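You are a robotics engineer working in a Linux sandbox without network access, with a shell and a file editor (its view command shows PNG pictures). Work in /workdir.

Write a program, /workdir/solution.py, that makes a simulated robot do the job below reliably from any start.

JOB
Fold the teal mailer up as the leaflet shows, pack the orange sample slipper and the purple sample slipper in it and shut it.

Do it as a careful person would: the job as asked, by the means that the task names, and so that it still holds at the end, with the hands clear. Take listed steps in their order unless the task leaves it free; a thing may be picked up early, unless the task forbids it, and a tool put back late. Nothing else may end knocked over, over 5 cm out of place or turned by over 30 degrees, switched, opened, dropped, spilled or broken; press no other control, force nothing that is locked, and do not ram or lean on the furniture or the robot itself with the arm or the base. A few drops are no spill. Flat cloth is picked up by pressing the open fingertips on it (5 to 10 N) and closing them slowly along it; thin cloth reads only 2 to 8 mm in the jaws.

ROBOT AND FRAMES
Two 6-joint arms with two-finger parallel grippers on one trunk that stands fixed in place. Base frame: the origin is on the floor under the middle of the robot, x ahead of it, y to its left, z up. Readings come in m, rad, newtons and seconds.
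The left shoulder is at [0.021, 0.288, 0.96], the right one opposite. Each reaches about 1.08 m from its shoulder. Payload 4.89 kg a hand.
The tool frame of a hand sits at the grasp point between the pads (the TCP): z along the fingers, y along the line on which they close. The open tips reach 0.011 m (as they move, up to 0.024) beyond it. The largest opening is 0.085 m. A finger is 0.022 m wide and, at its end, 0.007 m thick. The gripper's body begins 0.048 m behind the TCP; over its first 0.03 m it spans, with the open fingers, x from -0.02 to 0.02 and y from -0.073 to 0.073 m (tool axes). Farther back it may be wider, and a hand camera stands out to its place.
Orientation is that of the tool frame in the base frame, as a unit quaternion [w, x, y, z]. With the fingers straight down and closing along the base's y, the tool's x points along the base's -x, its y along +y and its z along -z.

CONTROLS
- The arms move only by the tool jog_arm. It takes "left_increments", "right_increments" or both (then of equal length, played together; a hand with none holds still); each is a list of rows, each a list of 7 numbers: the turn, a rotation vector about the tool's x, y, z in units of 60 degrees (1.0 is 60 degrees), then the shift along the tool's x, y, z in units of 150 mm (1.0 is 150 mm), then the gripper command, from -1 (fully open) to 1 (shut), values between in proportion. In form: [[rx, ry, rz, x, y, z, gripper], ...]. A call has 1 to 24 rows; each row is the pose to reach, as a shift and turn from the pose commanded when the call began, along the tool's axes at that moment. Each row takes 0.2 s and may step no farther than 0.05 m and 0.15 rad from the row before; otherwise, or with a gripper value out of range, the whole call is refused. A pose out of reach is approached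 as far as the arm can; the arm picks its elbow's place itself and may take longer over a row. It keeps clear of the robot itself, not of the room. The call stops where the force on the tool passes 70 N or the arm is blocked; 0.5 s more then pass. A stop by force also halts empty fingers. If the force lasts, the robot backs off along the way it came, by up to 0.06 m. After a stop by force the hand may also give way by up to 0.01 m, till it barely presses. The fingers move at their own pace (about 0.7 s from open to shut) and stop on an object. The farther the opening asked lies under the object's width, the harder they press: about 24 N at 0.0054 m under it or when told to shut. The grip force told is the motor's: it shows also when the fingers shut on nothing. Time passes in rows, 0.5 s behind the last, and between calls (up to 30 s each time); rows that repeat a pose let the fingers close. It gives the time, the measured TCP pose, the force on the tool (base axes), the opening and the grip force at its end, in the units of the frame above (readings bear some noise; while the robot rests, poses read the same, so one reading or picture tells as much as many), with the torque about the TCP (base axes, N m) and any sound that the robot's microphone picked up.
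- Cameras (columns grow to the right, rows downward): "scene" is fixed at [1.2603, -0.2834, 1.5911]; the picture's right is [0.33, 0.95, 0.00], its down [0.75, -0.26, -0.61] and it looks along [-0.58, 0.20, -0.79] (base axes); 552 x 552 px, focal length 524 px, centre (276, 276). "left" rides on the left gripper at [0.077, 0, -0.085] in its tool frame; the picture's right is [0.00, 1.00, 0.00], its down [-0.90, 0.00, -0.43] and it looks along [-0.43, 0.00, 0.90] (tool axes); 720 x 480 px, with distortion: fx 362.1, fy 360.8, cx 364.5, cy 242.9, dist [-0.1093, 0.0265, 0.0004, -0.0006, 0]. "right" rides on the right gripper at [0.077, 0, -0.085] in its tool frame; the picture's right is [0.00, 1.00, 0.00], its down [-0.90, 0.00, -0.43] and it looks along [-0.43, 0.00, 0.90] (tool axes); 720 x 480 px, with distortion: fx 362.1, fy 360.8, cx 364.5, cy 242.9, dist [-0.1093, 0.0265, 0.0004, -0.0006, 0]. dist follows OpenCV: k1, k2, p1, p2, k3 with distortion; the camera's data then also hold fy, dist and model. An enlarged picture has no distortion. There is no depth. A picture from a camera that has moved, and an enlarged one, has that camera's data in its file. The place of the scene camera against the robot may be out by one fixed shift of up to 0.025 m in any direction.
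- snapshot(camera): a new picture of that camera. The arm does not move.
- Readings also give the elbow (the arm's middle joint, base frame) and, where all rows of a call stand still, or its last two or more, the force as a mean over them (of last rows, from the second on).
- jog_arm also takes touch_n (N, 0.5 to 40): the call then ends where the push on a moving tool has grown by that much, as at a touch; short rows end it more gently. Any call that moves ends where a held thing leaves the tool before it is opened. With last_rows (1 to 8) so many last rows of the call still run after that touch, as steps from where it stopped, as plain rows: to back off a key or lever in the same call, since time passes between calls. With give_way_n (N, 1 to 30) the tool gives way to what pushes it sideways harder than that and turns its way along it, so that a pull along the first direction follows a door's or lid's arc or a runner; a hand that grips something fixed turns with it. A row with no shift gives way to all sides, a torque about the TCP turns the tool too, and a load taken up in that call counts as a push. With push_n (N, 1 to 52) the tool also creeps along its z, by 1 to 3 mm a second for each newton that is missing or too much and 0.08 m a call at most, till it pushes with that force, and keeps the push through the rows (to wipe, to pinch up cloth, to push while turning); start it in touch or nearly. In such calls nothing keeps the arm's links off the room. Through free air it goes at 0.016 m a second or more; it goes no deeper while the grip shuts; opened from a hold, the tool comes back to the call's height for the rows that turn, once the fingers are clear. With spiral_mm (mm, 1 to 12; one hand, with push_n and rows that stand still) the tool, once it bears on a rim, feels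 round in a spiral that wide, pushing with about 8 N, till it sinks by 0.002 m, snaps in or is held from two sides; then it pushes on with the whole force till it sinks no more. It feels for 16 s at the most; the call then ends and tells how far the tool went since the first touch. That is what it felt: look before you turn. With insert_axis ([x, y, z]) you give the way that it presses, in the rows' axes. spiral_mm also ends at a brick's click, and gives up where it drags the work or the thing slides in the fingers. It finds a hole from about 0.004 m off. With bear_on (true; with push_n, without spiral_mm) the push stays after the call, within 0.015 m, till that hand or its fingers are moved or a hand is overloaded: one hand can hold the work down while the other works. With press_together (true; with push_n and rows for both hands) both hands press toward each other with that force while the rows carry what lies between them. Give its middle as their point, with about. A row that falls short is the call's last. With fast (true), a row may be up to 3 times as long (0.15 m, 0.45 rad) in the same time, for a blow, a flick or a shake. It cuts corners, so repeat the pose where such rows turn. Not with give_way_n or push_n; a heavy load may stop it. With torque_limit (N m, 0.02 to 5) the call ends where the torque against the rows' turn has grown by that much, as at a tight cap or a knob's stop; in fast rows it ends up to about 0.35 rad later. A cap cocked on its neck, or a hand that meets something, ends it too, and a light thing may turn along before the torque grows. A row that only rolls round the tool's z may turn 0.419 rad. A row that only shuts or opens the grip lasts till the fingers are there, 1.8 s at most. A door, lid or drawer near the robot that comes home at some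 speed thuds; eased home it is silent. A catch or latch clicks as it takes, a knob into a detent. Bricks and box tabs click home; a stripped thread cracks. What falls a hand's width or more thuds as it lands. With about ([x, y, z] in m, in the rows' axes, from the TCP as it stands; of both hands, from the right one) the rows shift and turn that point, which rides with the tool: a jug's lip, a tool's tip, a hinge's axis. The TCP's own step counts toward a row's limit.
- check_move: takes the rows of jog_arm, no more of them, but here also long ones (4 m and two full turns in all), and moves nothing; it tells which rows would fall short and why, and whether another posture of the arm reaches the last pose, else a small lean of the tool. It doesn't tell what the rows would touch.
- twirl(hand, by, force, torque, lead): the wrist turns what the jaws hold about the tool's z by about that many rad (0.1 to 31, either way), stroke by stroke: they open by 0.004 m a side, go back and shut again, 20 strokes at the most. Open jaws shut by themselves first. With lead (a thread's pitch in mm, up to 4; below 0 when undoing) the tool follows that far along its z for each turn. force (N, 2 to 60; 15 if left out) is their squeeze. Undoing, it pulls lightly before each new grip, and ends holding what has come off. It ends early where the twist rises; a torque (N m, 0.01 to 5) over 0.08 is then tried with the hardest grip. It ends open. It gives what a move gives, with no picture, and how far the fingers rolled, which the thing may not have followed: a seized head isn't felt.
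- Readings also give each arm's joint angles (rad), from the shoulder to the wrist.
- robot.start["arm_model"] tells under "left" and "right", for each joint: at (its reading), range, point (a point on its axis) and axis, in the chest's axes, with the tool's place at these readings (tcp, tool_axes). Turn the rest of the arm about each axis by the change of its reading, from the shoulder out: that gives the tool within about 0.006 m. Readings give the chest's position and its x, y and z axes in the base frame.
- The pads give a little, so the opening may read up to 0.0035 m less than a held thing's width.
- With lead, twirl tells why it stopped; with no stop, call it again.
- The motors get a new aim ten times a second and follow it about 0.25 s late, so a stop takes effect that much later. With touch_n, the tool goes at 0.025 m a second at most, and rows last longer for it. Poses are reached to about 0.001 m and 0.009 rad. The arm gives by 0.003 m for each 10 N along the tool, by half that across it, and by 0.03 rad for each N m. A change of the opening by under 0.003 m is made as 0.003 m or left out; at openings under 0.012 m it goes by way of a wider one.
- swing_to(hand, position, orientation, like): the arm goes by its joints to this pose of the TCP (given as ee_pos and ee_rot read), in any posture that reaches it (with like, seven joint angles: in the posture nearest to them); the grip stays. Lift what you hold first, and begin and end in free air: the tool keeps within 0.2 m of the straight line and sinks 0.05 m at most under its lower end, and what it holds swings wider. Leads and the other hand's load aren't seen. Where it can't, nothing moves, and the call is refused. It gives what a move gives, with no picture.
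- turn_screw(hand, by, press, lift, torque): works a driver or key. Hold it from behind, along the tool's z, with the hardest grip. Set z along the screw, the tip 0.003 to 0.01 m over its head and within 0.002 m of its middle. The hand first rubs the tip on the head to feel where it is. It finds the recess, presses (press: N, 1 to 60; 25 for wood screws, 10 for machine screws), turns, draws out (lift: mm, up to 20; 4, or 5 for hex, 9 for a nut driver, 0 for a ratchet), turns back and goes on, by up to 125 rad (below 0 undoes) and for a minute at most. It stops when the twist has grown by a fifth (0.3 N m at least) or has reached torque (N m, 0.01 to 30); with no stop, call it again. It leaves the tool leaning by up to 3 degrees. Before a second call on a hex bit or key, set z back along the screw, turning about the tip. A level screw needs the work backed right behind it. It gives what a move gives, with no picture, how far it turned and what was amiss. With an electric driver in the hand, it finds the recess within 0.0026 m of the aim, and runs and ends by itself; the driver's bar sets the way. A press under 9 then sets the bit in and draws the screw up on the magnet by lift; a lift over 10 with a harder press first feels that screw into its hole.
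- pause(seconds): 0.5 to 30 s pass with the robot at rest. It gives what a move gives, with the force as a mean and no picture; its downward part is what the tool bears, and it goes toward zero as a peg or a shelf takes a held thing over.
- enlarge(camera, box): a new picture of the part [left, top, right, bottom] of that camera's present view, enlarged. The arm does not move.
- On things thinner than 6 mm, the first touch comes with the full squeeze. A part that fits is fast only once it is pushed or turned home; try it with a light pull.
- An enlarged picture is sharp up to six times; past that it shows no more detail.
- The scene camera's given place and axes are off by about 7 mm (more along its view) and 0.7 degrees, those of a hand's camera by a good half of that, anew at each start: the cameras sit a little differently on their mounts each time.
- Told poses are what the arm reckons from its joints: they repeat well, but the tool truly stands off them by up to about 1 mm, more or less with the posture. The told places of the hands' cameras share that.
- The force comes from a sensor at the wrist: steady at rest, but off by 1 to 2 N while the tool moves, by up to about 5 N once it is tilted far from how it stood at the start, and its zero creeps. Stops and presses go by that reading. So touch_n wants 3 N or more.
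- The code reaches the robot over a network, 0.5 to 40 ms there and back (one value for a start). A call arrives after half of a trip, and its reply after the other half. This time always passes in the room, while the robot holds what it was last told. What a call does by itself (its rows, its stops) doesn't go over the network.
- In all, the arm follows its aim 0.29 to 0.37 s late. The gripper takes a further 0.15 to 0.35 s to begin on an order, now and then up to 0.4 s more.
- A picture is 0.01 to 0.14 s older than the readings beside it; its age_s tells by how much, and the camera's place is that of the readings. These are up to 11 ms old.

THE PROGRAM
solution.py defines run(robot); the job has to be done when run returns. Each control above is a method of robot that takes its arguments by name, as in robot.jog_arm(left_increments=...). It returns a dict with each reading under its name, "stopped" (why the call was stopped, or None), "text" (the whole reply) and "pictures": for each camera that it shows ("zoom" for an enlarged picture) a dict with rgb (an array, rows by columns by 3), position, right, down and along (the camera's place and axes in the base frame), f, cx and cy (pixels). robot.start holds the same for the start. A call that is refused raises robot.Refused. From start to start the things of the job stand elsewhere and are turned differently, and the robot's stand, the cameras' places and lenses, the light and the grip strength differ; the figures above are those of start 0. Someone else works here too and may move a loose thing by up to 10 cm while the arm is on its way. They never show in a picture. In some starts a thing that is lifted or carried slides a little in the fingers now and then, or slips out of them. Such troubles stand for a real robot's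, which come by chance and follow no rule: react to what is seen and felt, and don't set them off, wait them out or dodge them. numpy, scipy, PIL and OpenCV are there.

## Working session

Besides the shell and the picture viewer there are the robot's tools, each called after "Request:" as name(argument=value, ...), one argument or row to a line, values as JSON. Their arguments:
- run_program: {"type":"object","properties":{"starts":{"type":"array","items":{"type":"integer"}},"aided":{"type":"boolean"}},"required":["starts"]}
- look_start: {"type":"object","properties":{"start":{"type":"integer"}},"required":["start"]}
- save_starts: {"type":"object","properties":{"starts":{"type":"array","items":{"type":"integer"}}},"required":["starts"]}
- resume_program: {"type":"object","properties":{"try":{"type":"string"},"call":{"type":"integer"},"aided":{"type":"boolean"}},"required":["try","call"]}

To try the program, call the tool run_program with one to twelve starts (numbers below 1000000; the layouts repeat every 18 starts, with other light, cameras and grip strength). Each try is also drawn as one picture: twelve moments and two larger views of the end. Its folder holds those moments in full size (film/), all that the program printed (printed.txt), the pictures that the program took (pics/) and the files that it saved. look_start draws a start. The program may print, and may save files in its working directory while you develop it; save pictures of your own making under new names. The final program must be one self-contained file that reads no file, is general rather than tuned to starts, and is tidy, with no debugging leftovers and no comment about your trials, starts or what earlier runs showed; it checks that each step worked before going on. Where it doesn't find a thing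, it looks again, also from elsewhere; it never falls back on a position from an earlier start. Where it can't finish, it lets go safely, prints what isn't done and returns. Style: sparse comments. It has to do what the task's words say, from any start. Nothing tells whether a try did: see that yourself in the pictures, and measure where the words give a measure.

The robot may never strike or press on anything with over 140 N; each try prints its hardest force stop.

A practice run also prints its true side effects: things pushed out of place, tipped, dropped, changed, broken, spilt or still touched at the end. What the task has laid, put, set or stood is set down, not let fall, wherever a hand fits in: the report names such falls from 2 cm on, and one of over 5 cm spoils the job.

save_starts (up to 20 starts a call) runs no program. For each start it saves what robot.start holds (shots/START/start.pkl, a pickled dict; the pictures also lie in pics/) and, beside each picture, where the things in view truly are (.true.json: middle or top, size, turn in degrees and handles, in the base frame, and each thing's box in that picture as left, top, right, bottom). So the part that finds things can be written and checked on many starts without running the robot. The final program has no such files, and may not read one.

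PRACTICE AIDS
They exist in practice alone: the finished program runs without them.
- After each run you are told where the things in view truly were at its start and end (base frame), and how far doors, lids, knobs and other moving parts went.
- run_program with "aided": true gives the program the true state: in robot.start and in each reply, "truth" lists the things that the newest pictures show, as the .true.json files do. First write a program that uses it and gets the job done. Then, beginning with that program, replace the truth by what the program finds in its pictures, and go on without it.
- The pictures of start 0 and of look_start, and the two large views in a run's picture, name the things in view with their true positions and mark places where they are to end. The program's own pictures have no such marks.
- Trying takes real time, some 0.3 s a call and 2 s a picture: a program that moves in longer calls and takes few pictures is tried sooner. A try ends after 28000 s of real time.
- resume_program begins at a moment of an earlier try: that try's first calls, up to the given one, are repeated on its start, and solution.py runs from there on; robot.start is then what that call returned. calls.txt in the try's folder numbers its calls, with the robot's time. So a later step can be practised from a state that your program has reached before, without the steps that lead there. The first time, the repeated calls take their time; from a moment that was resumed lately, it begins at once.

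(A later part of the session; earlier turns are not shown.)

```bash
cd /workdir && cat src/g_*.py src/h_*.py
```

```text
from f_sight import *


LIFT_STOPS = (3, 7, 11, 15, 20, 25, 31, 38, 46, 55, 65, 75, 85)
SWAYS = ({"front": 94, "back": 98}, {"front": 82, "back": 82})


def inside(sx):
    return [(sx * x, y) for x in (0, 20, 40) for y in (-25, -10, 5)]


def beside(sx):
    return [(sx * x, y) for x in (145, 158) for y in (-25, -10)]


def side_work():
    return np.vstack([side_edge(1).path(70), roll_path()])


class Folding(Sight):
    """The folds. The hand h works on the mailer's side of the same name while the other one holds it."""

    def on(self, path, h="right"):
        return carried(self.world.box, mirrored(path, SIGN[h]))

    def felt(self, h, zero):
        return (self.force(h) - zero) @ self.world.box[:3, :3]

    def nudge(self, h, by, width=None, **options):
        self.shift(h, self.world.box[:3, :3] @ by, width, **options)

    def expect(self, h, **folds):
        self.world.folds.update({f"{h} {name}".replace("_", " "): angle for name, angle in folds.items()})

    def best_hold(self, h, spots, work, states):
        """The pose for holding the card down that leaves most room, also to the other hand on its path."""
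        leans = [(0, 0)] + [(lean, towards) for lean in (12, 22, 32) for towards in range(0, 360, 45)]
        poses = np.array([pose([x, y, 0], camera, *lean) for x, y in spots for camera in range(0, 360, 45)
                          for lean in leans])
        poses[:, 2] = CARD + np.abs(tool_axes(poses)[:, 2, :2]) @ [11, 4.5]
        room = np.minimum(22.0, self.world.support(self.on(poses)[:, :3]) - 15)
        for state in states:
            k = room > 0
            if k.any():
                room[k] = np.minimum(room[k], self.clearance(
                    h, self.on(poses[k]), None, {**self.world.folds, **state}, ("base",), True))
        theirs = self.arms[OTHER[h]].solve(resample(work, 30, 20))[2].reshape(-1, 4)
        theirs, best = theirs[theirs[:, 3] > 8.5], (-np.inf, poses[0])
        room -= length(poses[:, 3:5]) / 10
        for i in np.argsort(-room):
            if room[i] <= max(best[0], -5):
                break
            gap = gap_between(self.arms[h].solve(self.on(poses[i]))[2], theirs) - 5
            best = max(best, (min(room[i], gap), poses[i]), key=lambda found: found[0])
        return best[1], best[0]

    def hold(self, h, spots, force, work, states=({},)):
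        p, room = self.best_hold(h, spots, work, states)
        if room < -3:
            raise Trouble("no room to hold the mailer down")
        self.press(h, self.on(p), force)

    def press(self, h, p, force):
        """Presses on the card with the shut fingertips, without pushing it sideways."""
        self.travel(h, moved(p, UP * 8))
        self.confirm()
        zero = self.force(h)
        self.nudge(h, -UP * (8.5 + force / 4), step=6)
        for _ in range(5):
            f = self.felt(h, zero)
            if length(f[:2]) < 2.5 and abs(f[2] - force) < 0.1 * force + 1:
                return
            self.nudge(h, np.r_[f[:2] / 3, np.clip((f[2] - force) / 2.1, -9, 9)], step=6)
        if abs(self.felt(h, zero)[2] - force) > 0.3 * force:
            raise Trouble("the card is not held down")

    def let_go(self, h):
        p = self.aim[h].copy()
        p[:3] = self.measured(h)[:3]
        self.go(h, moved(p, UP * 2), moved(p, UP * 12), step=8)

    def bite(self, h, touch, normal, force):
        """Feels for the table beside a card's edge, then creeps against the edge until it presses with this force."""
        self.travel(h, moved(touch, normal * 7 + UP * 9))
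        zero = self.force(h)
        self.shift(h, -UP * 11, step=5, rest=1)
        self.shift(h, UP * max(self.force(h)[2] - zero[2] - 1.5, 0) / 2.6 - normal * 3.5, step=4, rest=1)
        sliding, f = self.force(h), 0
        while f < force:
            if (touch - self.aim[h])[:3] @ normal > 4 + force / 1.5:
                raise Trouble("the card's edge is not where it was seen")
            self.shift(h, -normal * np.clip((force - f) / 2.5, 1, 1.5 if f < 2 else 3))
            f = (self.force(h) - sliding) @ normal
        return zero

    def lift_edge(self, h, edge, force, stops, bowing=0):
        """Carries a flap's free edge up by friction, pressing it towards its crease all the way."""
        last, reach = edge.state(self.world.folds)
        if last < 2:
            last, reach = 0, edge.reach
        touch = edge.finger(last, reach)
        zero = self.bite(h, self.on(touch), self.world.box[:3, :3] @ edge.normal, force - 1)
        offset = apply(np.linalg.inv(self.world.box), self.aim[h][:3]) - touch[:3]
        reach, offset = reach + offset @ edge.out, offset - edge.out * (offset @ edge.out)
        for a in [a for a in stops if a > last + 2]:
            f, before = self.felt(h, zero), reach
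            if f @ edge.normal < 0.2 * force * cos(last):
                raise Trouble("the flap slipped off the finger")
            wanted = min(force, np.interp(last, [20, 45], [force, 7]))
            reach -= np.clip((wanted - f @ (edge.normal * cos(last) + UP * sin(last))) / 2.8, -0.6, 1.5)
            reach -= bowing * (a - last) * np.interp(a, [0, 20, 46, 60], [0, 1, 1, 0])
            angles = np.union1d(np.linspace(last, a, int(np.ceil((a - last) / 5)) + 1), edge.hand_over.clip(last, a))
            way = [edge.finger(b, np.interp(b, [last, a], [before, reach])) for b in angles[1:]]
            self.go(h, self.on(moved(way, offset)), step=6, degrees=3)
            last = a
        return reach

    def overfold(self, h, path, first):
        """Folds a wall right over, as far as it goes, so that it springs back to upright."""
        self.travel(h, self.on(path([first]), h)[0])
        zero = self.force(h)
        self.go(h, self.on(path(np.arange(first, 156, 5.0)), h), step=18, rest=1)
        for a in range(160, 201, 5):
            self.go(h, self.on(path([a]), h), step=4)
            if self.felt(h, zero)[2] > (30 if self.measured(h)[2] < self.world.table + 17 else 48):
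                break
        self.go(h, self.on(path(np.arange(a, 60, -5.0)), h), step=25)

    def drag(self, h, finger, goal):
        """Slides the flat blank along under one fingertip."""
        self.give_room(h, resample([self.on(finger), carried(goal, finger)], 50))
        self.press(h, self.on(finger), 33)
        self.shift(h, (goal - self.world.box)[:3, 3], step=15, rest=1)
        self.world.box = goal
        self.let_go(h)

    def fold_front(self, h):
        edge = front_edge(SIGN[h])
        work = np.vstack([self.on(edge.path(55)), self.on(front_path(np.arange(20, 181, 20.0)), h)])
        self.hold(OTHER[h], [(x, y) for x in (-15, 15) for y in (22, 34)], 44, work, ({}, {"front": 160}))
        if self.world.folds["front"] < 17:
            self.lift_edge(h, edge, 15, (9, 35, 55))
            self.nudge(h, edge.out * 45, step=20)
            self.world.folds["front"] = 22
        self.overfold(h, front_path, min(self.world.folds["front"] - 6, 55))
        self.nudge(h, [0, -20, 20])
        self.world.folds["front"] = 88
        for side in HANDS:
            self.expect(side, front_ear=-41)
        self.let_go(OTHER[h])

    def carry(self, h, grip, stops):
        """Takes the mailer by its front wall and slides it through these places."""
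        path = [carried(B, grip) for B in stops]
        self.give_room(h, path)
        self.travel(h, self.on(moved(grip, [0, -45 * cos(self.world.folds["front"]), 0], 45)))
        self.go(h, self.on(grip), rest=4)
        if not CARD / 2 < self.width(h) < 2 * CARD:
            raise Trouble("the front wall is not between the fingers")
        try:
            self.go(h, path, step=15, degrees=4, rest=1)
        finally:
            self.world.move_box(stops[np.argmin(length((np.array(path) - self.aim[h])[:, :3]))])
        self.shift(h, width=40, rest=3, loose=True)
        self.shift(h, UP * 50)

    def lift_back(self, h):
        edge = back_edge(SIGN[h])
        self.hold(OTHER[h], [(SIGN[h] * x, y) for x in (25, 45) for y in (-15, 0)], 34, self.on(edge.path(85)),
                  ({}, {"back": 85, "lid": 12}))
        self.lift_edge(h, edge, 4.5, LIFT_STOPS, 0.1)
        self.go(h, self.on([moved(edge.finger(a), -UP * 12) for a in range(80, 29, -5)]), step=20)
        self.nudge(h, edge.normal * 25)
        self.world.folds["back"] = 40
        self.let_go(OTHER[h])

    def fold_back(self, h):
        first = min(self.world.folds["back"] + self.world.folds["lid"] - 6, 70)
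        states = [{"back": a, "left back ear": e, "right back ear": e} for a, e in ((90, 0), (120, 0), (140, -20), (160, -75))]
        self.hold(OTHER[h], beside(-SIGN[h]), 35, self.on(back_path(np.arange(first, 181, 15.0)), h), states)
        self.overfold(h, back_path, first)
        self.nudge(h, UP * 40)
        self.world.folds.update(back=92, front=85)
        for side in HANDS:
            self.expect(side, back_ear=-41)
        self.let_go(OTHER[h])

    def fold_ears(self, h):
        self.hold(OTHER[h], inside(-SIGN[h]), 22, self.on(np.vstack([ear_path(1), ear_path(-1)]), h), SWAYS)
        for name, sy in ((h + " back ear", 1), (h + " front ear", -1)):
            if self.world.folds[name] < 80:
                path = self.on(ear_path(sy), h)
                self.travel(h, path[0])
                self.go(h, path, step=15, rest=2)
                self.go(h, path[:-8:-1], moved(path[-8], UP * 45), step=20)
                self.world.folds[name] = 88
        self.let_go(OTHER[h])

    def stand_walls(self, h):
        """Eases the front and back walls in as far as their creases will let them stay."""
        front, back = self.on([pose([50, y, 45], 270) for y in (-110, -77.5)], h), self.on(upright_path(), h)
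        self.hold(OTHER[h], beside(-SIGN[h]), 15, np.vstack([front, back]), SWAYS)
        self.travel(h, front[0])
        self.go(h, front, front[0], step=12)
        self.travel(h, back[0])
        self.go(h, back, step=20, rest=2)
        self.go(h, moved(back[-3], UP * 20), moved(back[-3], UP * 50))
        self.world.folds.update(front=90, back=92)
        self.let_go(OTHER[h])

    def raise_side(self, h):
        edge = side_edge(SIGN[h])
        reach = self.lift_edge(h, edge, 5, LIFT_STOPS[:-4], 0.11)
        path = self.on([moved(edge.finger(a, reach), -UP * np.interp(a, [46, 65], [0, 10])) for a in range(50, 76, 5)])
        self.go(h, path, step=12, rest=2)
        self.go(h, path[::-1], step=20)
        self.nudge(h, [SIGN[h] * 50, 0, 0])
        self.expect(h, wall=27, strip=6, inner=2)

    def roll_side(self, h):
        """Rolls the inner wall over and down, and rocks the pinched walls until the tabs find their slots."""
        def pinch(width, lean, asked=0):
            return self.on(pose([102 - width / 2, 0, 14 + width / 2 * sin(lean)], 270, lean, 0, asked), h)

        path = self.on(roll_path(), h)
        self.travel(h, path[0])
        self.nudge(OTHER[h], UP * 7)
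        self.go(h, path[:-4], step=15)
        self.go(h, path[-4:], step=8, loose=True)
        self.go(h, pinch(29, 0, 29), rest=1, loose=True)
        for lean in (0, 0, 9, 0, 6, -1, 4, 0):
            width = self.width(h)
            self.go(h, pinch(max(width - 5, 11), lean, (width - 9) * (width > 21.5)), degrees=3, rest=2, loose=True)
        for width in (14, 17, 30):
            self.shift(h, width=width, rest=2, loose=True)
        self.nudge(h, UP * 55)

    def fold_side(self, h):
        self.hold(OTHER[h], inside(-SIGN[h]), 30, self.on(side_work(), h), SWAYS)
        if side_edge(SIGN[h]).state(self.world.folds)[0] < 22:
            self.raise_side(h)
        self.clicks = 0
        self.roll_side(h)
        ridge = self.on(pose([97, 0, 68], 270), h)
        self.go(h, moved(ridge, UP * 12), rest=3)
        self.go(h, moved(ridge, -UP * 8), step=6, rest=1)
        self.go(h, moved(ridge, UP * 12))
        self.expect(h, **dict.fromkeys(("wall", "strip", "inner"), 90 if self.clicks else 50))
        self.let_go(OTHER[h])

    def fold_wing(self, h):
        self.press(OTHER[h], self.on(WALL_TOP, h), 28)
        path = self.on(wing_path(), h)
        self.travel(h, path[0])
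        self.go(h, path, step=12, rest=2)
        self.go(h, path[:-9:-1], step=20)
        self.nudge(h, [SIGN[h] * 30, -10, 20])
        self.expect(h, wing=90)
        self.let_go(OTHER[h])

    def back_up(self, h):
        """Stands the other hand behind the back wall, so that the mailer cannot slide away."""
        self.travel(OTHER[h], self.on(moved(BACKSTOP, [0, 8, 0]), h))
        self.confirm()
        self.go(OTHER[h], self.on(BACKSTOP, h))

    def fold_tuck(self, h):
        self.back_up(h)
        path = self.on(tuck_path(self.world.folds["lid"] + self.world.folds["back"] - 90), h)
        self.travel(h, path[0])
        self.go(h, path[1:], step=8, rest=1)
        self.go(h, path[:4:-1], moved(path[5], UP * 40), step=15)
        self.world.folds.update(lid=15, tuck=55)

    def shut_lid(self, h):
        if self.world.folds["tuck"] < 35:
            self.fold_tuck(h)
        else:
            self.back_up(h)
        path = self.on(shutting_path(0), h)
        self.travel(h, moved(path[0], UP * 10), ("lid", "tuck"))
        for p in path:
            self.go(h, p, step=8, loose=True)
        self.nudge(h, -UP * 9, step=4)
        self.nudge(h, UP * 30, width=0)
        self.world.folds.update(lid=90, tuck=90)
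        self.go(h, self.on(moved(LID_TOP, UP * 30)))
        self.go(h, self.on([moved(LID_TOP, UP * z) for z in (4, -7)]), step=6, rest=1)
        self.nudge(h, UP * 60)
        self.nudge(OTHER[h], [0, 15, 10])
from g_steps import *


BULGES = sorted(grid(*[(-1, -0.5, 0, 0.5, 1)] * 2).reshape(-1, 2), key=length)


def between(A, B, count=14, bulge=(0, 0), pace=1.0, long_turn=False):
    """Places on the way from A to B, with the way bent by the bulge and the turn made early or late."""
    turned = wrap(yaw_of(B) - yaw_of(A))
    turned -= 360 * np.sign(turned) * long_turn
    return [placed(*(A[:3, 3] + (B - A)[:3, 3] * s + np.r_[bulge, 0] * sin(180 * s)), yaw_of(A) + turned * s ** pace)
            for s in np.linspace(0, 1, count)]


def tasks():
    """For each fold: poses of the working hand, taken to be the right one, and a pose of the holding hand."""
    middle = pose([-20, -10, 5], 225, 15, 180)
    aside = pose([-152, -15, 8], 225, 25, 180)
    return {
        "front": (np.vstack([front_edge(1).path(55)[::2], front_path([12, 60, 170])]), pose([0, 28, 5], 135, 22, 90)),
        "lift back": (back_edge(1).path(85)[::2], moved(middle, [50, 0, 0])),
        "back": (back_path([32, 70, 110, 170]), aside),
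        "ears": (np.vstack([ear_path(1)[[0, 3, 5, 8, 12, 19]], ear_path(-1)[::6]]), middle),
        "stand": (upright_path()[::6], aside),
        "side": (side_work()[::4], middle),
        "wing": (wing_path()[::6], WALL_TOP),
        "shut": (np.vstack([tuck_path(0)[::11], shutting_path(0)[[0, 2, 4, 9, 13]]]), BACKSTOP),
    }


class Planning(Folding):
    """Chooses where on the table the work is done, and by which hand."""

    TASKS = tasks()

    def ease_of(self, task, h, places):
        eases, balls = [], []
        for hand, path in zip((h, OTHER[h]), self.TASKS[task]):
            poses = np.vstack([carried(B, mirrored(path, SIGN[h])) for B in places])
            eases.append(self.ease(hand, poses, SLIPPERS).reshape(len(places), -1).min(1))
            balls.append(self.arms[hand].solve(poses)[2].reshape(len(places), -1, 4))
        gaps = [gap_between(*pair) + {"shut": -5, "wing": 12}.get(task, 45) for pair in zip(*balls)]
        return np.minimum.reduce(eases + [gaps, self.world.support(poses[:, :3]) - 25])

    def lie_of(self, places, folds, avoid=()):
        """How much room the mailer has in each of these places, and how well its base lies on the table."""
        outline, base = card_outline(folds), np.c_[PANELS["base"][3], np.zeros(4)]
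        points = np.array([apply(B, outline) for B in places])
        others = [name for name in SLIPPERS if name not in avoid]
        room = np.minimum(self.world.room_distance(points) - 15, self.world.slipper_distance(points, others))
        return room.min(1), self.world.support(np.array([apply(B, base) for B in places])).min(1)

    def discomfort(self, places, todo, start):
        """Adds up how far each of these folds, made by the better of its hands, falls short of easy."""
        total = np.array(start, float)
        for task, hands in todo:
            k = np.flatnonzero(total < total.min() + 120)
            ease = np.max([self.ease_of(task, h, [places[i] for i in k]) for h in hands], 0)
            total[np.setdiff1d(np.arange(len(total)), k)] = np.inf
            total[k] += (22 - ease).clip(0) ** 2 / 25
        return total

    def working_place(self, todo, avoid):
        folds = {**self.world.folds, "front": 90}
        places = [placed(*apply(self.world.corner, [u, v, 0])[:2], self.world.table, yaw)
                  for u in range(150, 421, 25) for v in range(120, 421, 25) for yaw in range(-130, -59, 10)]
        room, support = self.lie_of(places, folds, avoid)
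        places = [B for B, r, s in zip(places, room, support) if r > 15 and s > 15]
        if not places:
            raise Trouble("there is no free place on the table to work in")
        awkward = [length(B[:2, 3] - [520, 0]) / 25 + abs(wrap(yaw_of(B) + 90 - bearing(B[:2, 3]) / 2)) / 4 for B in places]
        return places[np.argmin(self.discomfort(places, todo, awkward))]

    def way_to_carry(self, start, goal, avoid):
        """The hand, its grip on the front wall and the places through which it takes the mailer."""
        folds, best = {**self.world.folds, "front": 90}, (-np.inf,)
        ends = [np.minimum(found.min(), cap) for found, cap in zip(self.lie_of([start, goal], folds, avoid), (12, 0))]
        for stops in (between(start, goal, 14, 100 * bulge, pace) for bulge in BULGES for pace in (1, 0.7, 1.5)):
            lie = min(found.min() - end for found, end in zip(self.lie_of(stops, folds, avoid), ends))
            if lie > best[0]:
                for h in HANDS:
                    for grip in (pose([0, -HALF_Y, 36], camera) for camera in (0, 180)):
                        ease = self.ease(h, [carried(B, grip) for B in stops], SLIPPERS).min() - 10
                        best = max(best, (min(lie, ease), ease, h, grip, stops), key=lambda found: found[:2])
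            if best[0] > -1:
                break
        return best[0], best[2:]

    def front_place(self, goal, avoid):
        """Where the blank has to be slid for the front wall's fold, and the way on from there."""
        box, shifts = self.world.box, grid(np.arange(-330, 61, 30), np.arange(-300, 391, 30), [0]).reshape(-1, 3)
        places = [frame(shift) @ box for shift in shifts]
        room, support = self.lie_of(places, self.world.folds, avoid)
        least = min(self.lie_of([box], self.world.folds, avoid)[0][0], 12) - 1
        places = [B for B, r, s in zip(places, room, support) if r > least and s > -15]
        score = np.minimum(self.ease_of("front", "right", places), 20) - [length((B - box)[:3, 3]) / 30 for B in places]
        best = (-np.inf,)
        for i in np.argsort(-score)[:15]:
            if score[i] <= best[0]:
                break
            sliding = self.lie_of(between(box, places[i], 8), self.world.folds, avoid)[0].min() - least
            carrying, way = self.way_to_carry(places[i], goal, avoid)
            best = max(best, (score[i] + min(sliding, carrying + 1, 0), places[i], way), key=lambda found: found[0])
        return best[1:]

    def way_to_drag(self, goal):
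        fingers = [(h, pose([0, 58, CARD], camera)) for h in HANDS for camera in range(0, 360, 90)]
        return max(fingers, key=lambda f: self.ease(f[0], [carried(B, f[1]) for B in between(self.world.box, goal, 5)]).min())

    def working_space(self, place, todo):
        """Balls that cover the hands at work on a mailer in this place."""
        balls = [self.arms[hand].solve(carried(place, mirrored(path, SIGN[h])))[2].reshape(-1, 4)
                 for task, hands in todo for h in hands for hand, path in zip((h, OTHER[h]), self.TASKS[task])]
        return np.vstack(balls)

    def free_places(self, name, balls):
        """Places for a slipper that keep clear of these balls, of the other things and of the table's edges."""
        world, places, room = self.world, [], []
        rim = grid(np.linspace(-1, 1, 5), (-1, 1), [0]).reshape(-1, 3) * [*SLIPPER_HALF, 0]
        balls = balls[balls[:, 2] - balls[:, 3] < world.table + 80]
        for u, v, yaw in grid(np.arange(50, 720, 30), np.arange(50, 720, 30), np.arange(0, 180, 45)).reshape(-1, 3):
            T = world.corner @ placed(u, v, world.table - world.corner[2, 3], yaw)
            places.append(T)
            room.append((slipper_gap(T, balls[:, :3]) - balls[:, 3]).min() - 10)
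        points = np.array([apply(T, rim) for T in places])
        room = np.minimum.reduce([room, world.support(points).min(1) - 5, world.room_distance(points).min(1) - 25,
                                  world.slipper_distance(points, (name,)).min(1) - 30]).clip(None, 15)
        return [T for T, r in zip(places, room) if r >= room.max() - 3]
```

```bash
cd /workdir && cat src/i_*.py src/j_*.py
```

```text
from h_plan import *


SLOTS = (32, -29)
SOLE = grid(np.linspace(-55, 55, 5), (-13, 13), [15]).reshape(-1, 3)
GATES = [[(0, -130)], [(195, -26)], [(-195, -26)]] + [
    [(sx * 195, -26), (sx * x, 5), (sx * x, 135)] for x in (240, 270) for sx in (1, -1)]


def squeezed(grip):
    """A grip with the opening that holds the soft slipper firmly but does not squash it out of the fingers."""
    return moved(grip, width=37 if grip[6] > 80 else 32)


def far_off(h):
    return pose([200, -SIGN[h] * 800, 1400], 180)


class Packing(Planning):
    """Moves the slippers."""

    GRIPS, GRIP_COSTS = slipper_grips()

    def grip_ease(self, h, name, place, grips):
        ease = self.clearance(h, carried(place, grips), far_off(OTHER[h]), skip=(name,), blunt=True)
        near = [grips, moved(grips, UP * 20), backed(grips, 45)]
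        return np.minimum(ease, self.ease(h, carried(place, np.vstack(near)), SLIPPERS).reshape(3, -1).min(0) + 6)

    def ways_out(self, place, height):
        """Ways from a place to where a slipper hangs free at this height. Only the mailer's walls need more."""
        box, level = self.world.box, self.world.table
        x, y, z = (np.linalg.inv(box) @ place)[:3, 3]

        def at(xy, rise):
            return placed(*apply(box, [*xy, 0])[:2], level + rise, yaw_of(place))

        if abs(x) > HALF_X + 10 or abs(y) > HALF_Y + 10:
            return [[at((x, y), max(height, z + 18))]]
        high = max(85, z + 18)
        over = [at((x, y), high), at((x, -26), high)]
        return [over + [at(gate[0], high)] + [at(xy, height) for xy in gate] for gate in GATES]

    def way_to_bring(self, name, h, grip, start, goal, height):
        """The hand's way with a slipper, low and over the table, and apart from that its way into the mailer."""
        world, arm = self.world, self.arms[h]
        least = min(45, *world.support([start[:3, 3], goal[:3, 3]]) - 5)

        def poses(places):
            return np.array([carried(T, grip) for T in places])

        def free(places):
            sole = np.array([apply(T, SOLE) for T in places])
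            return (world.support(sole.mean(1)).min() > least and arm.solve(poses(places))[0].min() > 0
                    and self.clearance(h, poses(places[1:-1:2] or places), far_off(OTHER[h]), skip=(name,)).min() > -3
                    and self.slack(h, poses(places), 10, other=far_off(OTHER[h]), skip=(name,)) >= 0)

        outs, backs = (list(filter(free, self.ways_out(T, height))) for T in (start, goal))
        for bulge, pace, out, back in itertools.product(BULGES[:13], (1.5, 0.6), outs, backs):
            if len(out) > 1 and len(back) > 1 and not bulge.any():
                out, back = out[:2], back[:2]
            places = between(out[-1], back[-1], 12, 160 * bulge, pace)
            if np.abs(np.diff(arm.solve(poses(places))[1])).max() > 180:
                places = between(out[-1], back[-1], 12, 160 * bulge, pace, True)
            if free(places):
                return poses(out[:-1] + places), poses(back[::-1])
        return None

    @contextlib.contextmanager
    def loaded(self, h, grip):
        (tcp, R), arm = tcp_of(grip), self.arms[h]
        arm.load = np.c_[(SOLE - tcp) @ R, np.full(len(SOLE), 15)]
        yield
        arm.load = arm.load[:0]

    def best_move(self, name, start, goals):
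        """The hand, grip, goal and way with which a slipper is best taken from its start to one of these goals."""
        options = []
        for h in HANDS:
            taking = np.minimum(self.grip_ease(h, name, start, self.GRIPS), 10)
            k = np.flatnonzero(taking > 1)
            for goal in goals if len(k) else ():
                ease = np.minimum(taking[k], self.grip_ease(h, name, goal, moved(self.GRIPS[k], width=58)))
                score = np.where(ease > 1, 30 + ease - self.GRIP_COSTS[k], 0)
                options.append((score.max(), h, self.GRIPS[k[score.argmax()]], goal))
        options.sort(key=lambda option: -option[0])
        for height, (score, h, grip, goal) in itertools.product((20, 42, 62), options):
            with self.loaded(h, squeezed(grip)):
                legs = score > 0 and self.way_to_bring(name, h, squeezed(grip), start, goal, height)
            if legs:
                return h, grip, goal, legs
        return None

    def take(self, name, h, grip):
        """Grips a slipper, after a close look at it, and lifts it a little."""
        start = self.world.slippers[name]
        self.travel(h, backed(carried(start, grip), 50), (name,))
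        found = self.find_slipper(name, self.views(start[None, :3, 3]))
        if found is not None:
            self.world.slippers[name] = found
        if found is None or apart(found, start) > 40:
            raise Trouble("the slipper has been moved")
        grip = carried(found, grip)
        self.go(h, backed(grip, 50), backed(grip, 12), step=12)
        self.go(h, grip, step=6, touch_n=12)
        self.shift(h, width=squeezed(grip)[6], rest=4, loose=True)
        if not self.holding(h):
            raise Trouble("the slipper is not in the fingers")
        self.shift(h, UP * 18, step=12)

    def set_down(self, h, level):
        """Lowers the hand until the slipper bears on something. If that is a wall's top, it tries further in."""
        for _ in range(4):
            self.shift(h, UP * (level - self.aim[h][2]), step=5, touch_n=4)
            inwards = (self.world.box[:3, 3] - self.aim[h][:3]) * [1, 1, 0]
            if self.aim[h][2] < level + 18 or length(inwards) > 150:
                return
            self.go(h, moved(self.aim[h], UP * 12), moved(self.aim[h], UP * 12 + unit(inwards) * 7), step=10)
        self.shift(h, UP * (level - self.aim[h][2]), step=5, touch_n=15)

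    def move_slipper(self, name, h, grip, goal, legs):
        self.give_room(h, np.vstack([backed(legs[0][0], 60), *legs]))
        self.take(name, h, grip)
        del self.world.slippers[name]
        try:
            self.go(h, legs[0], step=25, degrees=6, rest=1)
            if len(legs[1]) > 1:
                self.confirm()
                self.go(h, legs[1], step=25, rest=1)
        finally:
            if self.holding(h):
                self.set_down(h, goal[2, 3] + grip[2])
        self.world.slippers[name] = goal
        self.shift(h, width=min(self.width(h) + 24, 85), rest=3, loose=True)
        self.go(h, backed(self.aim[h], 45), step=20)

    def set_aside(self, name, balls, onwards=()):
        """Moves a slipper to the nearest free place; with goals given, to one from which it can go on to them."""
        start = self.world.slippers[name]
        places = sorted(self.free_places(name, balls), key=lambda T: length((T - start)[:3, 3]))
        places = [T for T in places if min(length((T[:3, 3] - arm.base)[:2]) for arm in self.arms.values()) < 800]
        for place in places[:60:2]:
            for goal in (place, place @ placed(0, 0, 0, 180)):
                move = self.best_move(name, start, [goal])
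                if move and (not onwards or self.best_move(name, goal, onwards)):
                    return self.move_slipper(name, *move)
        raise Trouble(f"the {name} slipper cannot be reached")

    def pack(self, name):
        taken = [(np.linalg.inv(self.world.box) @ T)[1, 3] for other, T in self.world.slippers.items()
                 if other != name and self.world.packed(other)]
        y = SLOTS[bool(taken and taken[0] > 0)]
        goals = [self.world.box @ placed(-12 * cos(yaw), y, CARD + 0.5, yaw) for yaw in (0, 180)]
        move = self.best_move(name, self.world.slippers[name], goals)
        if move:
            return self.move_slipper(name, *move)
        card = apply(self.world.box, card_outline(self.world.folds))
        self.set_aside(name, np.c_[card, np.full(len(card), 45)], goals)
from i_pack import *


FOLDS = ([(task, (h,)) for task in ("ears", "side", "wing") for h in HANDS]
         + [(task, HANDS) for task in ("lift back", "back", "stand", "shut")])
FRONT_UP = {"front": 90, "left front ear": -45, "right front ear": -45}


def swept(places, folds):
    """Balls that cover the mailer's edges in these places."""
    points = np.vstack([apply(B, card_outline(folds)) for B in places])
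    return np.c_[points, np.full(len(points), 10)]


class Job(Packing):
    """Takes the leaflet's steps one by one, and looks after each move whether it has done what it should."""

    def __init__(self, robot):
        super().__init__(robot)
        self.todo, self.place, self.first_place, self.space = FOLDS, None, None, None

    def attempt(self, what, action):
        try:
            action()
            return True
        except (Trouble, self.robot.Refused) as trouble:
            print(f"{what}: {trouble}")
            self.come_free()
            return False

    def step(self, what, done, action, tries=5):
        for _ in range(tries):
            if done():
                return True
            self.attempt(what, action)
            if not any(self.attempt("looking", self.look) for _ in range(3)):
                return False
        return done()

    def come_free(self):
        """Loosens both hands from what they touch and draws them back a little."""
        for h in self.highest_first():
            if self.aim[h][2] < self.world.table + 280:
                with contextlib.suppress(Trouble, self.robot.Refused):
                    if self.width(h) > 1.5:
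                        self.shift(h, width=min(self.width(h) + 22, 85), rest=3, loose=True)
                    self.go(h, backed(np.r_[self.measured(h)[:3] + UP * 4, self.aim[h][3:]], 25), step=10, loose=True)
                    self.adopt(h)

    def far_slippers(self):
        return [name for name, T in self.world.slippers.items() if length(T[:2, 3]) > 780]

    def clear_away(self, balls, names=SLIPPERS, gap=-5):
        """Sets aside a slipper that lies among these balls, and tells whether there was one."""
        for name in names:
            room = slipper_gap(self.world.slippers[name], balls[:, :3]) - balls[:, 3]
            if room.min() < gap and not self.world.packed(name):
                self.set_aside(name, np.vstack([balls, self.space]))
                return True
        return False

    def lay_out(self):
        """Decides where the front wall is folded and where all the rest."""
        self.place = self.working_place(FOLDS, self.far_slippers())
        self.first_place, (_, _, stops) = self.front_place(self.place, self.far_slippers())
        self.space = np.vstack([swept(between(self.world.box, self.first_place, 6), {}), swept(stops, FRONT_UP),
                                self.working_space(self.first_place, [("front", ("right",))]),
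                                self.working_space(self.place, FOLDS)])

    def begin(self):
        """Makes room, slides the blank within reach or folds its front wall, whichever is next."""
        if self.place is None or apart(self.first_place, self.world.box) > 25:
            self.lay_out()
        if self.clear_away(self.space, sorted(set(SLIPPERS) - set(self.far_slippers())), 0):
            return
        if apart(self.first_place, self.world.box) > 25:
            self.drag(*self.way_to_drag(self.first_place), self.first_place)
        elif not self.clear_away(self.working_space(self.world.box, [("front", ("right",))])):
            self.fold_front("right")

    def take_to(self, place):
        h, grip, stops = self.way_to_carry(self.world.box, place, SLIPPERS)[1]
        if not self.clear_away(swept(stops, self.world.folds), gap=-12):
            self.carry(h, grip, stops)

    def fold(self, task, hands, action):
        """Makes one fold, or first moves the mailer or a slipper if it cannot be made as they lie."""
        self.todo = [entry for entry in self.todo if entry != (task, hands)]
        self.space = np.vstack([self.working_space(self.world.box, self.todo + [(task, hands)]),
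                                swept([self.world.box], self.world.folds)])
        ease, h = max((min(self.ease_of(task, h, [self.world.box])[0], 25), h) for h in hands)
        place = self.working_place([(task, hands)] * 6 + self.todo, SLIPPERS) if ease < 0 else self.world.box
        if apart(place, self.world.box) > 15:
            self.take_to(place)
        elif not self.clear_away(self.working_space(place, [(task, (h,))])):
            action(h)

    def pack_next(self):
        self.pack(next(name for name in SLIPPERS if not self.world.packed(name)))

    def steps(self):
        world = self.world

        def folding(what, creases, angle, task, hands, action):
            return what, lambda: min(world.folds[name] for name in creases) > angle, lambda: self.fold(task, hands, action)

        yield "feeling for the table", lambda: self.calibration is None, self.feel_table
        yield "folding the front wall", lambda: world.folds["front"] > 84, self.begin, 11
        yield "turning the mailer", lambda: apart(self.place, world.box) < 25, lambda: self.take_to(self.place)
        yield folding("lifting the back wall", ["back"], 22, "lift back", HANDS, self.lift_back)
        yield folding("folding the back wall", ["back"], 85, "back", HANDS, self.fold_back)
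        for h in HANDS:
            yield folding(f"folding the {h} ears", [h + " front ear", h + " back ear"], 78, "ears", (h,), self.fold_ears)
        yield folding("standing the walls upright", ["front", "back"], 86, "stand", HANDS, self.stand_walls)
        for h in HANDS:
            yield folding(f"folding the {h} side", [h + " wall", h + " strip", h + " inner"], 80, "side", (h,), self.fold_side)
        yield "packing the slippers", lambda: all(map(world.packed, SLIPPERS)), self.pack_next, 12
        for h in HANDS:
            yield folding(f"folding the {h} wing", [h + " wing"], 83, "wing", (h,), self.fold_wing)
        yield folding("shutting the lid", ["lid"], 85, "shut", HANDS, self.shut_lid)

    def work(self):
        """Does the job and gives the steps that are left undone."""
        steps = list(self.steps())
        if any(self.attempt("finding the things", lambda: self.survey(lookout)) for lookout in LOOKOUTS):
            while steps and self.step(*steps[0]):
                steps.pop(0)
        return [what for what, *_ in steps]


def run(robot):
    undone = Job(robot).work()
    print("Not done: " + ", ".join(undone) if undone else "The mailer is folded, packed and shut.")
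```

```bash
cd /workdir && cat src/f_*.py; cat dev/build.py dev/aided.py dev/s_drag.py dev/ed.py
```

```text
from e_fit import *


LOOKOUTS = ((400, 230), (560, 300), (330, 170))
PAD_GIVE = 0.5


class Sight(Motion):
    """Keeps the world up to date from pictures."""

    def __init__(self, robot):
        super().__init__(robot)
        self.cameras = {name: Camera(picture, *((3, 0.3) if name in HANDS else (12, 0.6)))
                        for name, picture in robot.start["pictures"].items()}
        self.scene = self.calibration = self.last_seen = None

    def eye_at(self, place, camera, lean):
        """The open hand with its camera at this place, leaning to the camera's side."""
        p = pose([0, 0, 0], camera, lean, camera, 85)
        return moved(p, place - tool_axes(p) @ [77, 0, -85 - finger_length(85)])

    def vantage(self, h):
        """Where a hand rests while it is not needed: out of the way and with the mailer in view."""
        target = apply(self.world.box, [0, 20, 60])
        away = bearing(self.arms[h].base - target)
        poses = np.array([
            self.eye_at(target + far * (heading(a) * cos(rise) + UP * sin(rise)), a, 78 - rise)
            for rises in ((50, 58, 66), (74, 82)) for far in (470, 420) for rise in rises
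            for a in away + SIGN[h] * np.array([15, 0, 30, -15, 45])])
        return poses[np.argmax(np.minimum(self.ease(h, poses), 20))]

    def withdraw(self, h):
        goal = self.vantage(h)
        if length(goal[:3] - self.aim[h][:3]) > 20 or abs(wrap(goal[5] - self.aim[h][5])) > 10:
            self.give_room(h, goal)
            self.travel(h, goal)

    def give_room(self, h, path):
        """Takes the other hand, which must be idle, further off if it is in this one's way."""
        g, balls = OTHER[h], self.arms[h].solve(path)[2]
        if gap_between(self.arms[g].solve(self.aim[g])[2], balls) > 25:
            return
        poses = np.array([pose([x, -SIGN[g] * y, self.world.table + z], 180, width=85)
                          for z in (340, 460) for y in (330, 430, 540) for x in (400, 300)])
        room = np.minimum(self.ease(g, poses) * 3, [gap_between(b, balls) for b in self.arms[g].solve(poses)[2]])
        self.travel(g, poses[np.argmax(np.minimum(room, 50))])

    def highest_first(self):
        return sorted(HANDS, key=lambda h: -self.aim[h][2])

    def withdraw_both(self):
        for h in self.highest_first():
            self.withdraw(h)

    def view(self, camera, around=None):
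        """A new picture; with points given, one enlarged round them."""
        if around is None:
            picture = self.call("snapshot", camera=camera)["pictures"][camera]
        else:
            pixels, size = self.scene.project(around), np.array(self.scene.layers["teal"].shape[::-1])
            half = np.clip(np.ptp(pixels, axis=0).max() / 2 + 25, 80, size.min() / 2)
            middle = np.clip((pixels.min(0) + pixels.max(0)) / 2, half, size - half)
            box = np.r_[middle - half, middle + half].astype(int).tolist()
            picture = self.call("enlarge", camera=camera, box=box)["pictures"]["zoom"]
        balls = np.vstack([self.arms[h].solve(self.measured(h))[2][0] for h in HANDS])
        mount = frame(np.array(picture["position"]) * 1000, self.tool(camera)[:3, :3] if camera in HANDS else np.eye(3))
        return View(picture, self.cameras[camera], mount, balls)

    def masked(self, views):
        return [view.without([leaflet_face(self.world.leaflet)]) for view in views]

    def views(self, around=None):
        """A picture from each camera, as the hands stand now."""
        if around is None:
            around = apply(self.world.box, card_outline(self.world.folds))
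        return self.masked([self.view(h) for h in HANDS] + [self.view("scene", around)])

    def overview(self, x, y):
        """Raises both hands well over the things on the table and takes a picture with each camera."""
        high = self.arms["left"].base[2] + 220
        goals = {h: pose([x, -SIGN[h] * y, high], 180, 8, 180, 85) for h in self.highest_first()}
        if self.world.corner is None:
            self.play({h: [np.r_[self.aim[h][:2], high, self.aim[h][3:]], goals[h]] for h in HANDS}, rest=1)
        else:
            for h, goal in goals.items():
                self.give_room(h, goal)
                self.travel(h, goal)
        self.scene = self.view("scene")
        return [self.scene] + [self.view(h) for h in HANDS]

    def round_trip(self):
        """Pictures of the mailer from all sides, with each wrist turned a different way every time."""
        target, views = apply(self.world.box, [0, 70, 0]), []
        for h in HANDS:
            away = bearing(self.arms[h].base - target)
            for turned in (-80, 80):
                poses = np.array([self.eye_at(target + UP * 470 + heading(away) * back + heading(a) * 110, a, 0)
                                  for back in range(40, 401, 60) for a in away + turned * np.array([1, 0.7])])
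                room = self.ease(h, poses)
                if room.max() > 15:
                    goal = poses[np.argmax(room > 15)]
                    self.give_room(h, goal)
                    self.travel(h, goal)
                    views.append(self.view(h))
            self.withdraw(h)
        return self.masked(views) + self.views()

    def survey(self, lookout):
        """Finds the things, and learns from the flat blank how the cameras sit."""
        world, wide = self.world, self.overview(*lookout)
        box, match = max((find_blank(wide, level) for level in range(620, 861, 20)), key=lambda found: found[1])
        leaflet, likeness = find_leaflet(wide, box)
        if match < 0.6 or likeness < 0.25:
            raise Trouble("the mailer and the leaflet do not show")
        world.box, world.leaflet, world.corner = box, leaflet, find_table(wide, leaflet)
        fit = MailerFit(self.masked(wide) + self.round_trip(), box, world.folds)
        if not fit.refine((30, 20, 12, 8, 5, 3, 3), 1e-3, 30, self.cameras.values()).sound:
            raise Trouble("the pictures of the mailer do not agree")
        world.box, world.leaflet = fit.box, find_leaflet(wide, fit.box)[0]
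        world.corner = find_table(wide, world.leaflet)
        self.find_slippers(fit.views)
        self.calibration, self.last_seen = fit, (fit.box, fit.folds)

    def feel_table(self):
        """Touches the flat blank lightly. The table's height, found that way, completes the calibration."""
        spots = [(h, carried(self.world.box, pose([0, y, CARD + 12], camera)))
                 for y in (58, 170) for h in HANDS for camera in range(0, 360, 90)]
        h, p = max(spots, key=lambda spot: min(self.ease(*spot)[0], 100))
        self.give_room(h, p)
        self.travel(h, p)
        self.confirm()
        if not self.shift(h, -UP * 24, step=3, touch_n=5):
            raise Trouble("the table is not where it was seen")
        self.shift(h, -UP * 4, rest=1)
        fit, self.calibration = self.calibration, None
        rise = frame(UP * (self.measured(h)[2] - CARD + PAD_GIVE - self.world.table))
        fit.box, self.world.box = rise @ fit.box, rise @ self.world.box
        self.last_seen = self.world.box, fit.folds
        self.go(h, p)
        fit.refine((5, 3, 3), 1e-3, 1e-3, self.cameras.values())

    def find_slipper(self, name, views):
        """Where a slipper is: where it was if that place is hidden, and None if it is plainly gone from there."""
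        world, last = self.world, self.world.slippers.get(name)
        fit = SlipperFit(views, name, (world.box if last is None else last)[:3, 3])
        overlap, found = fit.best([] if last is None else [last])
        for rise, within, gain in ((0, 900, 0), (35, 170, 0.05), (68, 170, 0.05)):
            if overlap < 0.68:
                places = [np.r_[p[:2], world.table + rise] for p in fit.patches(world.table + rise)
                          if world.support(p) > -30 and length((p - world.box[:3, 3])[:2]) < within]
                match = fit.best(fit.near(places))
                if match[0] > overlap + gain:
                    overlap, found = match
        return found if overlap > 0.52 else None if last is None or fit.shown(last) else last

    def find_slippers(self, views):
        found = {name: self.find_slipper(name, views) for name in SLIPPERS}
        self.world.slippers = {name: T for name, T in found.items() if T is not None}
        return len(self.world.slippers) == len(SLIPPERS)

    def look(self):
        """Finds the mailer, its folds and the slippers anew, from more places if need be."""
        world, sound = self.world, True
        guesses = [(world.box, dict(world.folds)), self.last_seen]
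        for _ in range(3):
            self.withdraw_both()
            views, thorough = self.views() if sound else self.round_trip(), not sound
            fit = track_mailer(views, guesses)
            sound, shifted, guesses[0] = fit.sound, apart(fit.box, world.box), (fit.box, guesses[0][1])
            if fit.support > 0.5:
                world.move_box(fit.box)
                world.folds.update(fit.folds)
                self.last_seen = fit.box, fit.folds
                if (sound or thorough) and shifted < 70:
                    break
        else:
            raise Trouble("the mailer cannot be made out")
        if world.folds["lid"] > 45 and len(world.slippers) == len(SLIPPERS) or self.find_slippers(views):
            return
        if not any(self.find_slippers(self.masked(self.overview(*lookout))) for lookout in LOOKOUTS):
            raise Trouble("a slipper cannot be found")
        self.withdraw_both()

    def confirm(self):
        """Makes sure, from where the hands stand, that the mailer has not been moved since the last look."""
        fit = MailerFit(self.views(), self.world.box, self.world.folds).refine()
        if fit.seen.sum() > 60 and (fit.support < 0.45 or apart(fit.box, self.world.box) > 8):
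            raise Trouble("the mailer has been moved")
# build.py [dev]: solution.py = the parts in src/ joined, or the logging stub
import glob,re,sys
if sys.argv[1:]: s="import sys; sys.path.insert(0,'/workdir/dev')\nfrom %s import run\n"%('aided' if sys.argv[1]=='dev' else sys.argv[1])
else: s='\n\n\n'.join(re.sub(r'^from [a-j]_\w+ import \*\n','',open(f).read()).strip('\n') for f in sorted(glob.glob('/workdir/src/?_*.py')))+'\n'
open('/workdir/solution.py','w').write(s)
import sys,os,pickle,copy,traceback,time; sys.path.insert(0,'/workdir/dev')
from devtools import *
from j_job import *
import e_fit,f_sight
cv2.setNumThreads(1)
SH={v:c for k,(v,c) in NAMES.items()}
def state(W): return copy.deepcopy(W.__dict__)
class Recorded(Logged):
    """keeps pictures, readings and truth as a dataset; the truth is only logged"""
    def __init__(s,robot):
        super().__init__(robot); s.shots=[]; s.k=0; s.lastpos={}; s.note(robot.start)
        s.dir='/workdir/data/'+os.path.basename(os.getcwd()); os.makedirs(s.dir,exist_ok=True); pickle.dump(dict(robot.start),open(s.dir+'/start.pkl','wb'))
    def note(s,r):
        super().note(r)
        for n,t in s.fresh.items():
            if 'teal mailer ' not in n:
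                c=np.r_[np.array(t.get('centre',t.get('top')))*1000,t.get('yaw') or 0]
                if n in s.lastpos and length((c-s.lastpos[n])[:3])>8: log('   MOVED',n,s.lastpos[n],'->',c,'tilt',t.get('tilt'))
                s.lastpos[n]=c
    def call(s,name,**k):
        r=super().call(name,**k)
        if name in('snapshot','enlarge'):
            p=dict(next(iter(r['pictures'].values()))); p['rgb']=cv2.imencode('.jpg',p['rgb'],[cv2.IMWRITE_JPEG_QUALITY,95,cv2.IMWRITE_JPEG_SAMPLING_FACTOR,cv2.IMWRITE_JPEG_SAMPLING_FACTOR_444])[1].tobytes()
            s.shots.append({'n':s.n,'name':name,'camera':k['camera'],'picture':p,'reading':{a:b for a,b in s.reading.items() if a not in('pictures','text','truth','arm_model')},'truth':s.fresh})
        return r
    def true_now(s):
        T={}
        for shot in s.shots[-3:]: T.update(shot['truth'])
        return T
    def report(s,kind):
        T,W=s.true_now(),s.world; B=true_box(T); o=f'{kind}{s.k} ({W.box[0,3]:.0f},{W.box[1,3]:.0f},{W.box[2,3]:.1f},{yaw_of(W.box):.0f})'
        if B is not None: d=np.linalg.inv(B)@W.box; o+=f' err {d[:2,3]} {yaw_of(d):.1f}'
        if FITS: o+=f' sup {FITS[-1][0]:.2f}/{FITS[-1][1]}'+(f' x{len(FITS)}' if len(FITS)>1 else '')
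        for k,(v,c) in NAMES.items():
            t=T.get('teal mailer '+k,s.seen.get('teal mailer '+k,{})).get('now',W.folds[v])
            if max(abs(W.folds[v]),abs(t))>2.5: o+=f' {c}:{W.folds[v]:.0f}'+(f'/{t:.0f}' if abs(t-W.folds[v])>2.5 else '')
        for c in SLIPPERS:
            t=T.get(c+' sample slipper')
            if c not in W.slippers: o+=f' NO {c}'
            elif t: d=np.linalg.inv(true_slipper(t))@W.slippers[c]; o+=f' {c[0]}{d[:3,3].round()}{yaw_of(d):.0f}' if apart(d,np.eye(4))>9 else ''
        log(o)
    def mark(s,kind,before):
        pickle.dump({'kind':kind,'shots':s.shots,'before':before,'after':state(s.world),'seats':{k:c.seat for k,c in s.cameras.items()},'n':s.n,'aim':dict(s.aim),
            'job':{k:getattr(s,k) for k in ('todo','place','first_place','last_seen')}},open(f'{s.dir}/{s.k}.pkl','wb')); s.shots=[]; s.k+=1; FITS.clear()
FITS=[]
_refine=MailerFit.refine
def refine(self,*a,**k):
    _refine(self,*a,**k); FITS.append((self.support,self.seen.sum(),self.box)); return self
MailerFit.refine=refine
_track=f_sight.track_mailer
def track(*a):
    f=_track(*a); FITS.append((f.support,f.seen.sum(),f.box)); FITS.pop(0); return f
f_sight.track_mailer=track
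class Watched(Recorded,Job):
    def survey(s,*a):
        try: super().survey(*a)
        finally:
            s.report('SURVEY')
            if 'mailer leaflet' in s.seen and s.world.leaflet is not None: log('leaflet err',round(apart(true_leaflet(s.seen['mailer leaflet']),s.world.leaflet)),'corner',s.world.corner[:2,3],round(yaw_of(s.world.corner)))
            s.mark('survey',None)
    def look(s):
        before=state(s.world)
        try: super().look()
        finally: s.report('LOOK'); s.mark('look',before)
    def confirm(s):
        before=state(s.world)
        try: super().confirm()
        finally:
            B=true_box(s.true_now()); log(f'confirm{s.k} sup {FITS[-1][0]:.2f}/{FITS[-1][1]} apart {apart(FITS[-1][2],before["box"]):.1f}',*([] if B is None else [f'true {apart(B,before["box"]):.1f}'])); s.mark('confirm',before)
    def take(s,name,h,grip):
        before=state(s.world); log('take',name,h,grip)
        try: super().take(name,h,grip)
        finally: s.report('take'); s.mark('take',before)
    def set_down(s,h,level):
        for n in SLIPPERS:
            t=s.fresh.get(n+' sample slipper')
            if t and n not in s.world.slippers: log('bring true grip',carried(np.linalg.inv(true_slipper(t)),s.aim[h])[[0,1,2,5]],t['tilt'])
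        super().set_down(h,level)
    def attempt(s,what,action):
        def logged():
            if what!='looking': log('STEP',what,'at call',s.n)
            try: action()
            except Exception as e: log('TROUBLE',what,repr(e),*[f.name for f in traceback.extract_tb(e.__traceback__)[2:]]); raise
        return super().attempt(what,logged)
def run(robot,cls=Watched):
    b=cls(robot)
    try: u=b.work(); log('UNDONE' if u else 'DONE',u[:1],f'cpu {time.process_time():.0f}'); print(u[:1] or 'done')
    except Exception as e: log('FAILED',traceback.format_exc()); print('failed',repr(e))
from aided import *
class T(Watched):
    def work(s):
        W=s.world; s.overview(400,230); s.truth(); W.corner=placed(250,-330,739.5,0)
        if W.leaflet is None: W.leaflet=placed(700,900,739.5,0)
        name='purple'
        for k,(x,lean,cam,force) in enumerate([(-35,45,0,8),(-35,45,90,8),(15,45,0,8),(15,45,90,8),(40,50,0,8),(-15,30,0,5),(-50,55,0,12),(60,45,0,8)]):
            s.truth(); S=W.slippers[name]; pt=apply(S,[x,0,60]); h=min(HANDS,key=lambda h:length((pt-s.arms[h].base)[:2])); to=bearing(s.arms[h].base-pt)
            P=[pose(pt,to+cam+c,lean,to) for c in (180,0)]; p=max(P,key=lambda p:min(s.ease(h,moved(p,-UP*45),SLIPPERS)[0],5))
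            way=heading(to)*(90 if k==0 else 60*(-1)**(k+1))
            if k: way=heading(to+(90 if k in(3,4) else 0))*50*(-1)**(k)
            try:
                s.give_room(h,p); s.travel(h,p,(name,)); z=s.force(h)
                s.shift(h,-UP*58,step=5,touch_n=5); z1=s.measured(h)[2]-739.5
                s.shift(h,-UP*force/1.7,rest=1); f1=s.force(h)-z; z2=s.measured(h)[2]-739.5
                s.shift(h,way,step=12,rest=1); f2=s.force(h)-z
                s.shift(h,UP*50); s.truth(); S2=W.slippers[name]
                log('TRIAL',x,lean,cam,force,'rel',round(wrap(bearing(way)-yaw_of(S))),f'z {z1:.0f} {z2:.0f}',f1.round(),f2.round(),'way',way[:2].round(),'went',(apply(S2,[x,0,0])-apply(S,[x,0,0]))[:2].round(),'turn',round(wrap(yaw_of(S2)-yaw_of(S))),'tilt',s.seen[name+' sample slipper']['tilt'])
            except Trouble as e: log('TRIAL',x,lean,cam,force,repr(e)[:100]); s.come_free()
        return []
def run(robot):
    import aided; aided.run(robot,T)
def sub(p,a,b):
    import glob
    p=glob.glob('/workdir/src/'+p+'_*.py')[0] if len(p)==1 else '/workdir/'+p
    s=open(p).read(); assert a in s,(p,a); open(p,'w').write(s.replace(a,b))
def swap(p,a,z,b):
    import glob
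    p=glob.glob('/workdir/src/'+p+'_*.py')[0] if len(p)==1 else '/workdir/'+p
    s=open(p).read(); i=s.index(a); j=s.index(z,i+1) if z else len(s); open(p,'w').write(s[:i]+b+s[j:])
```

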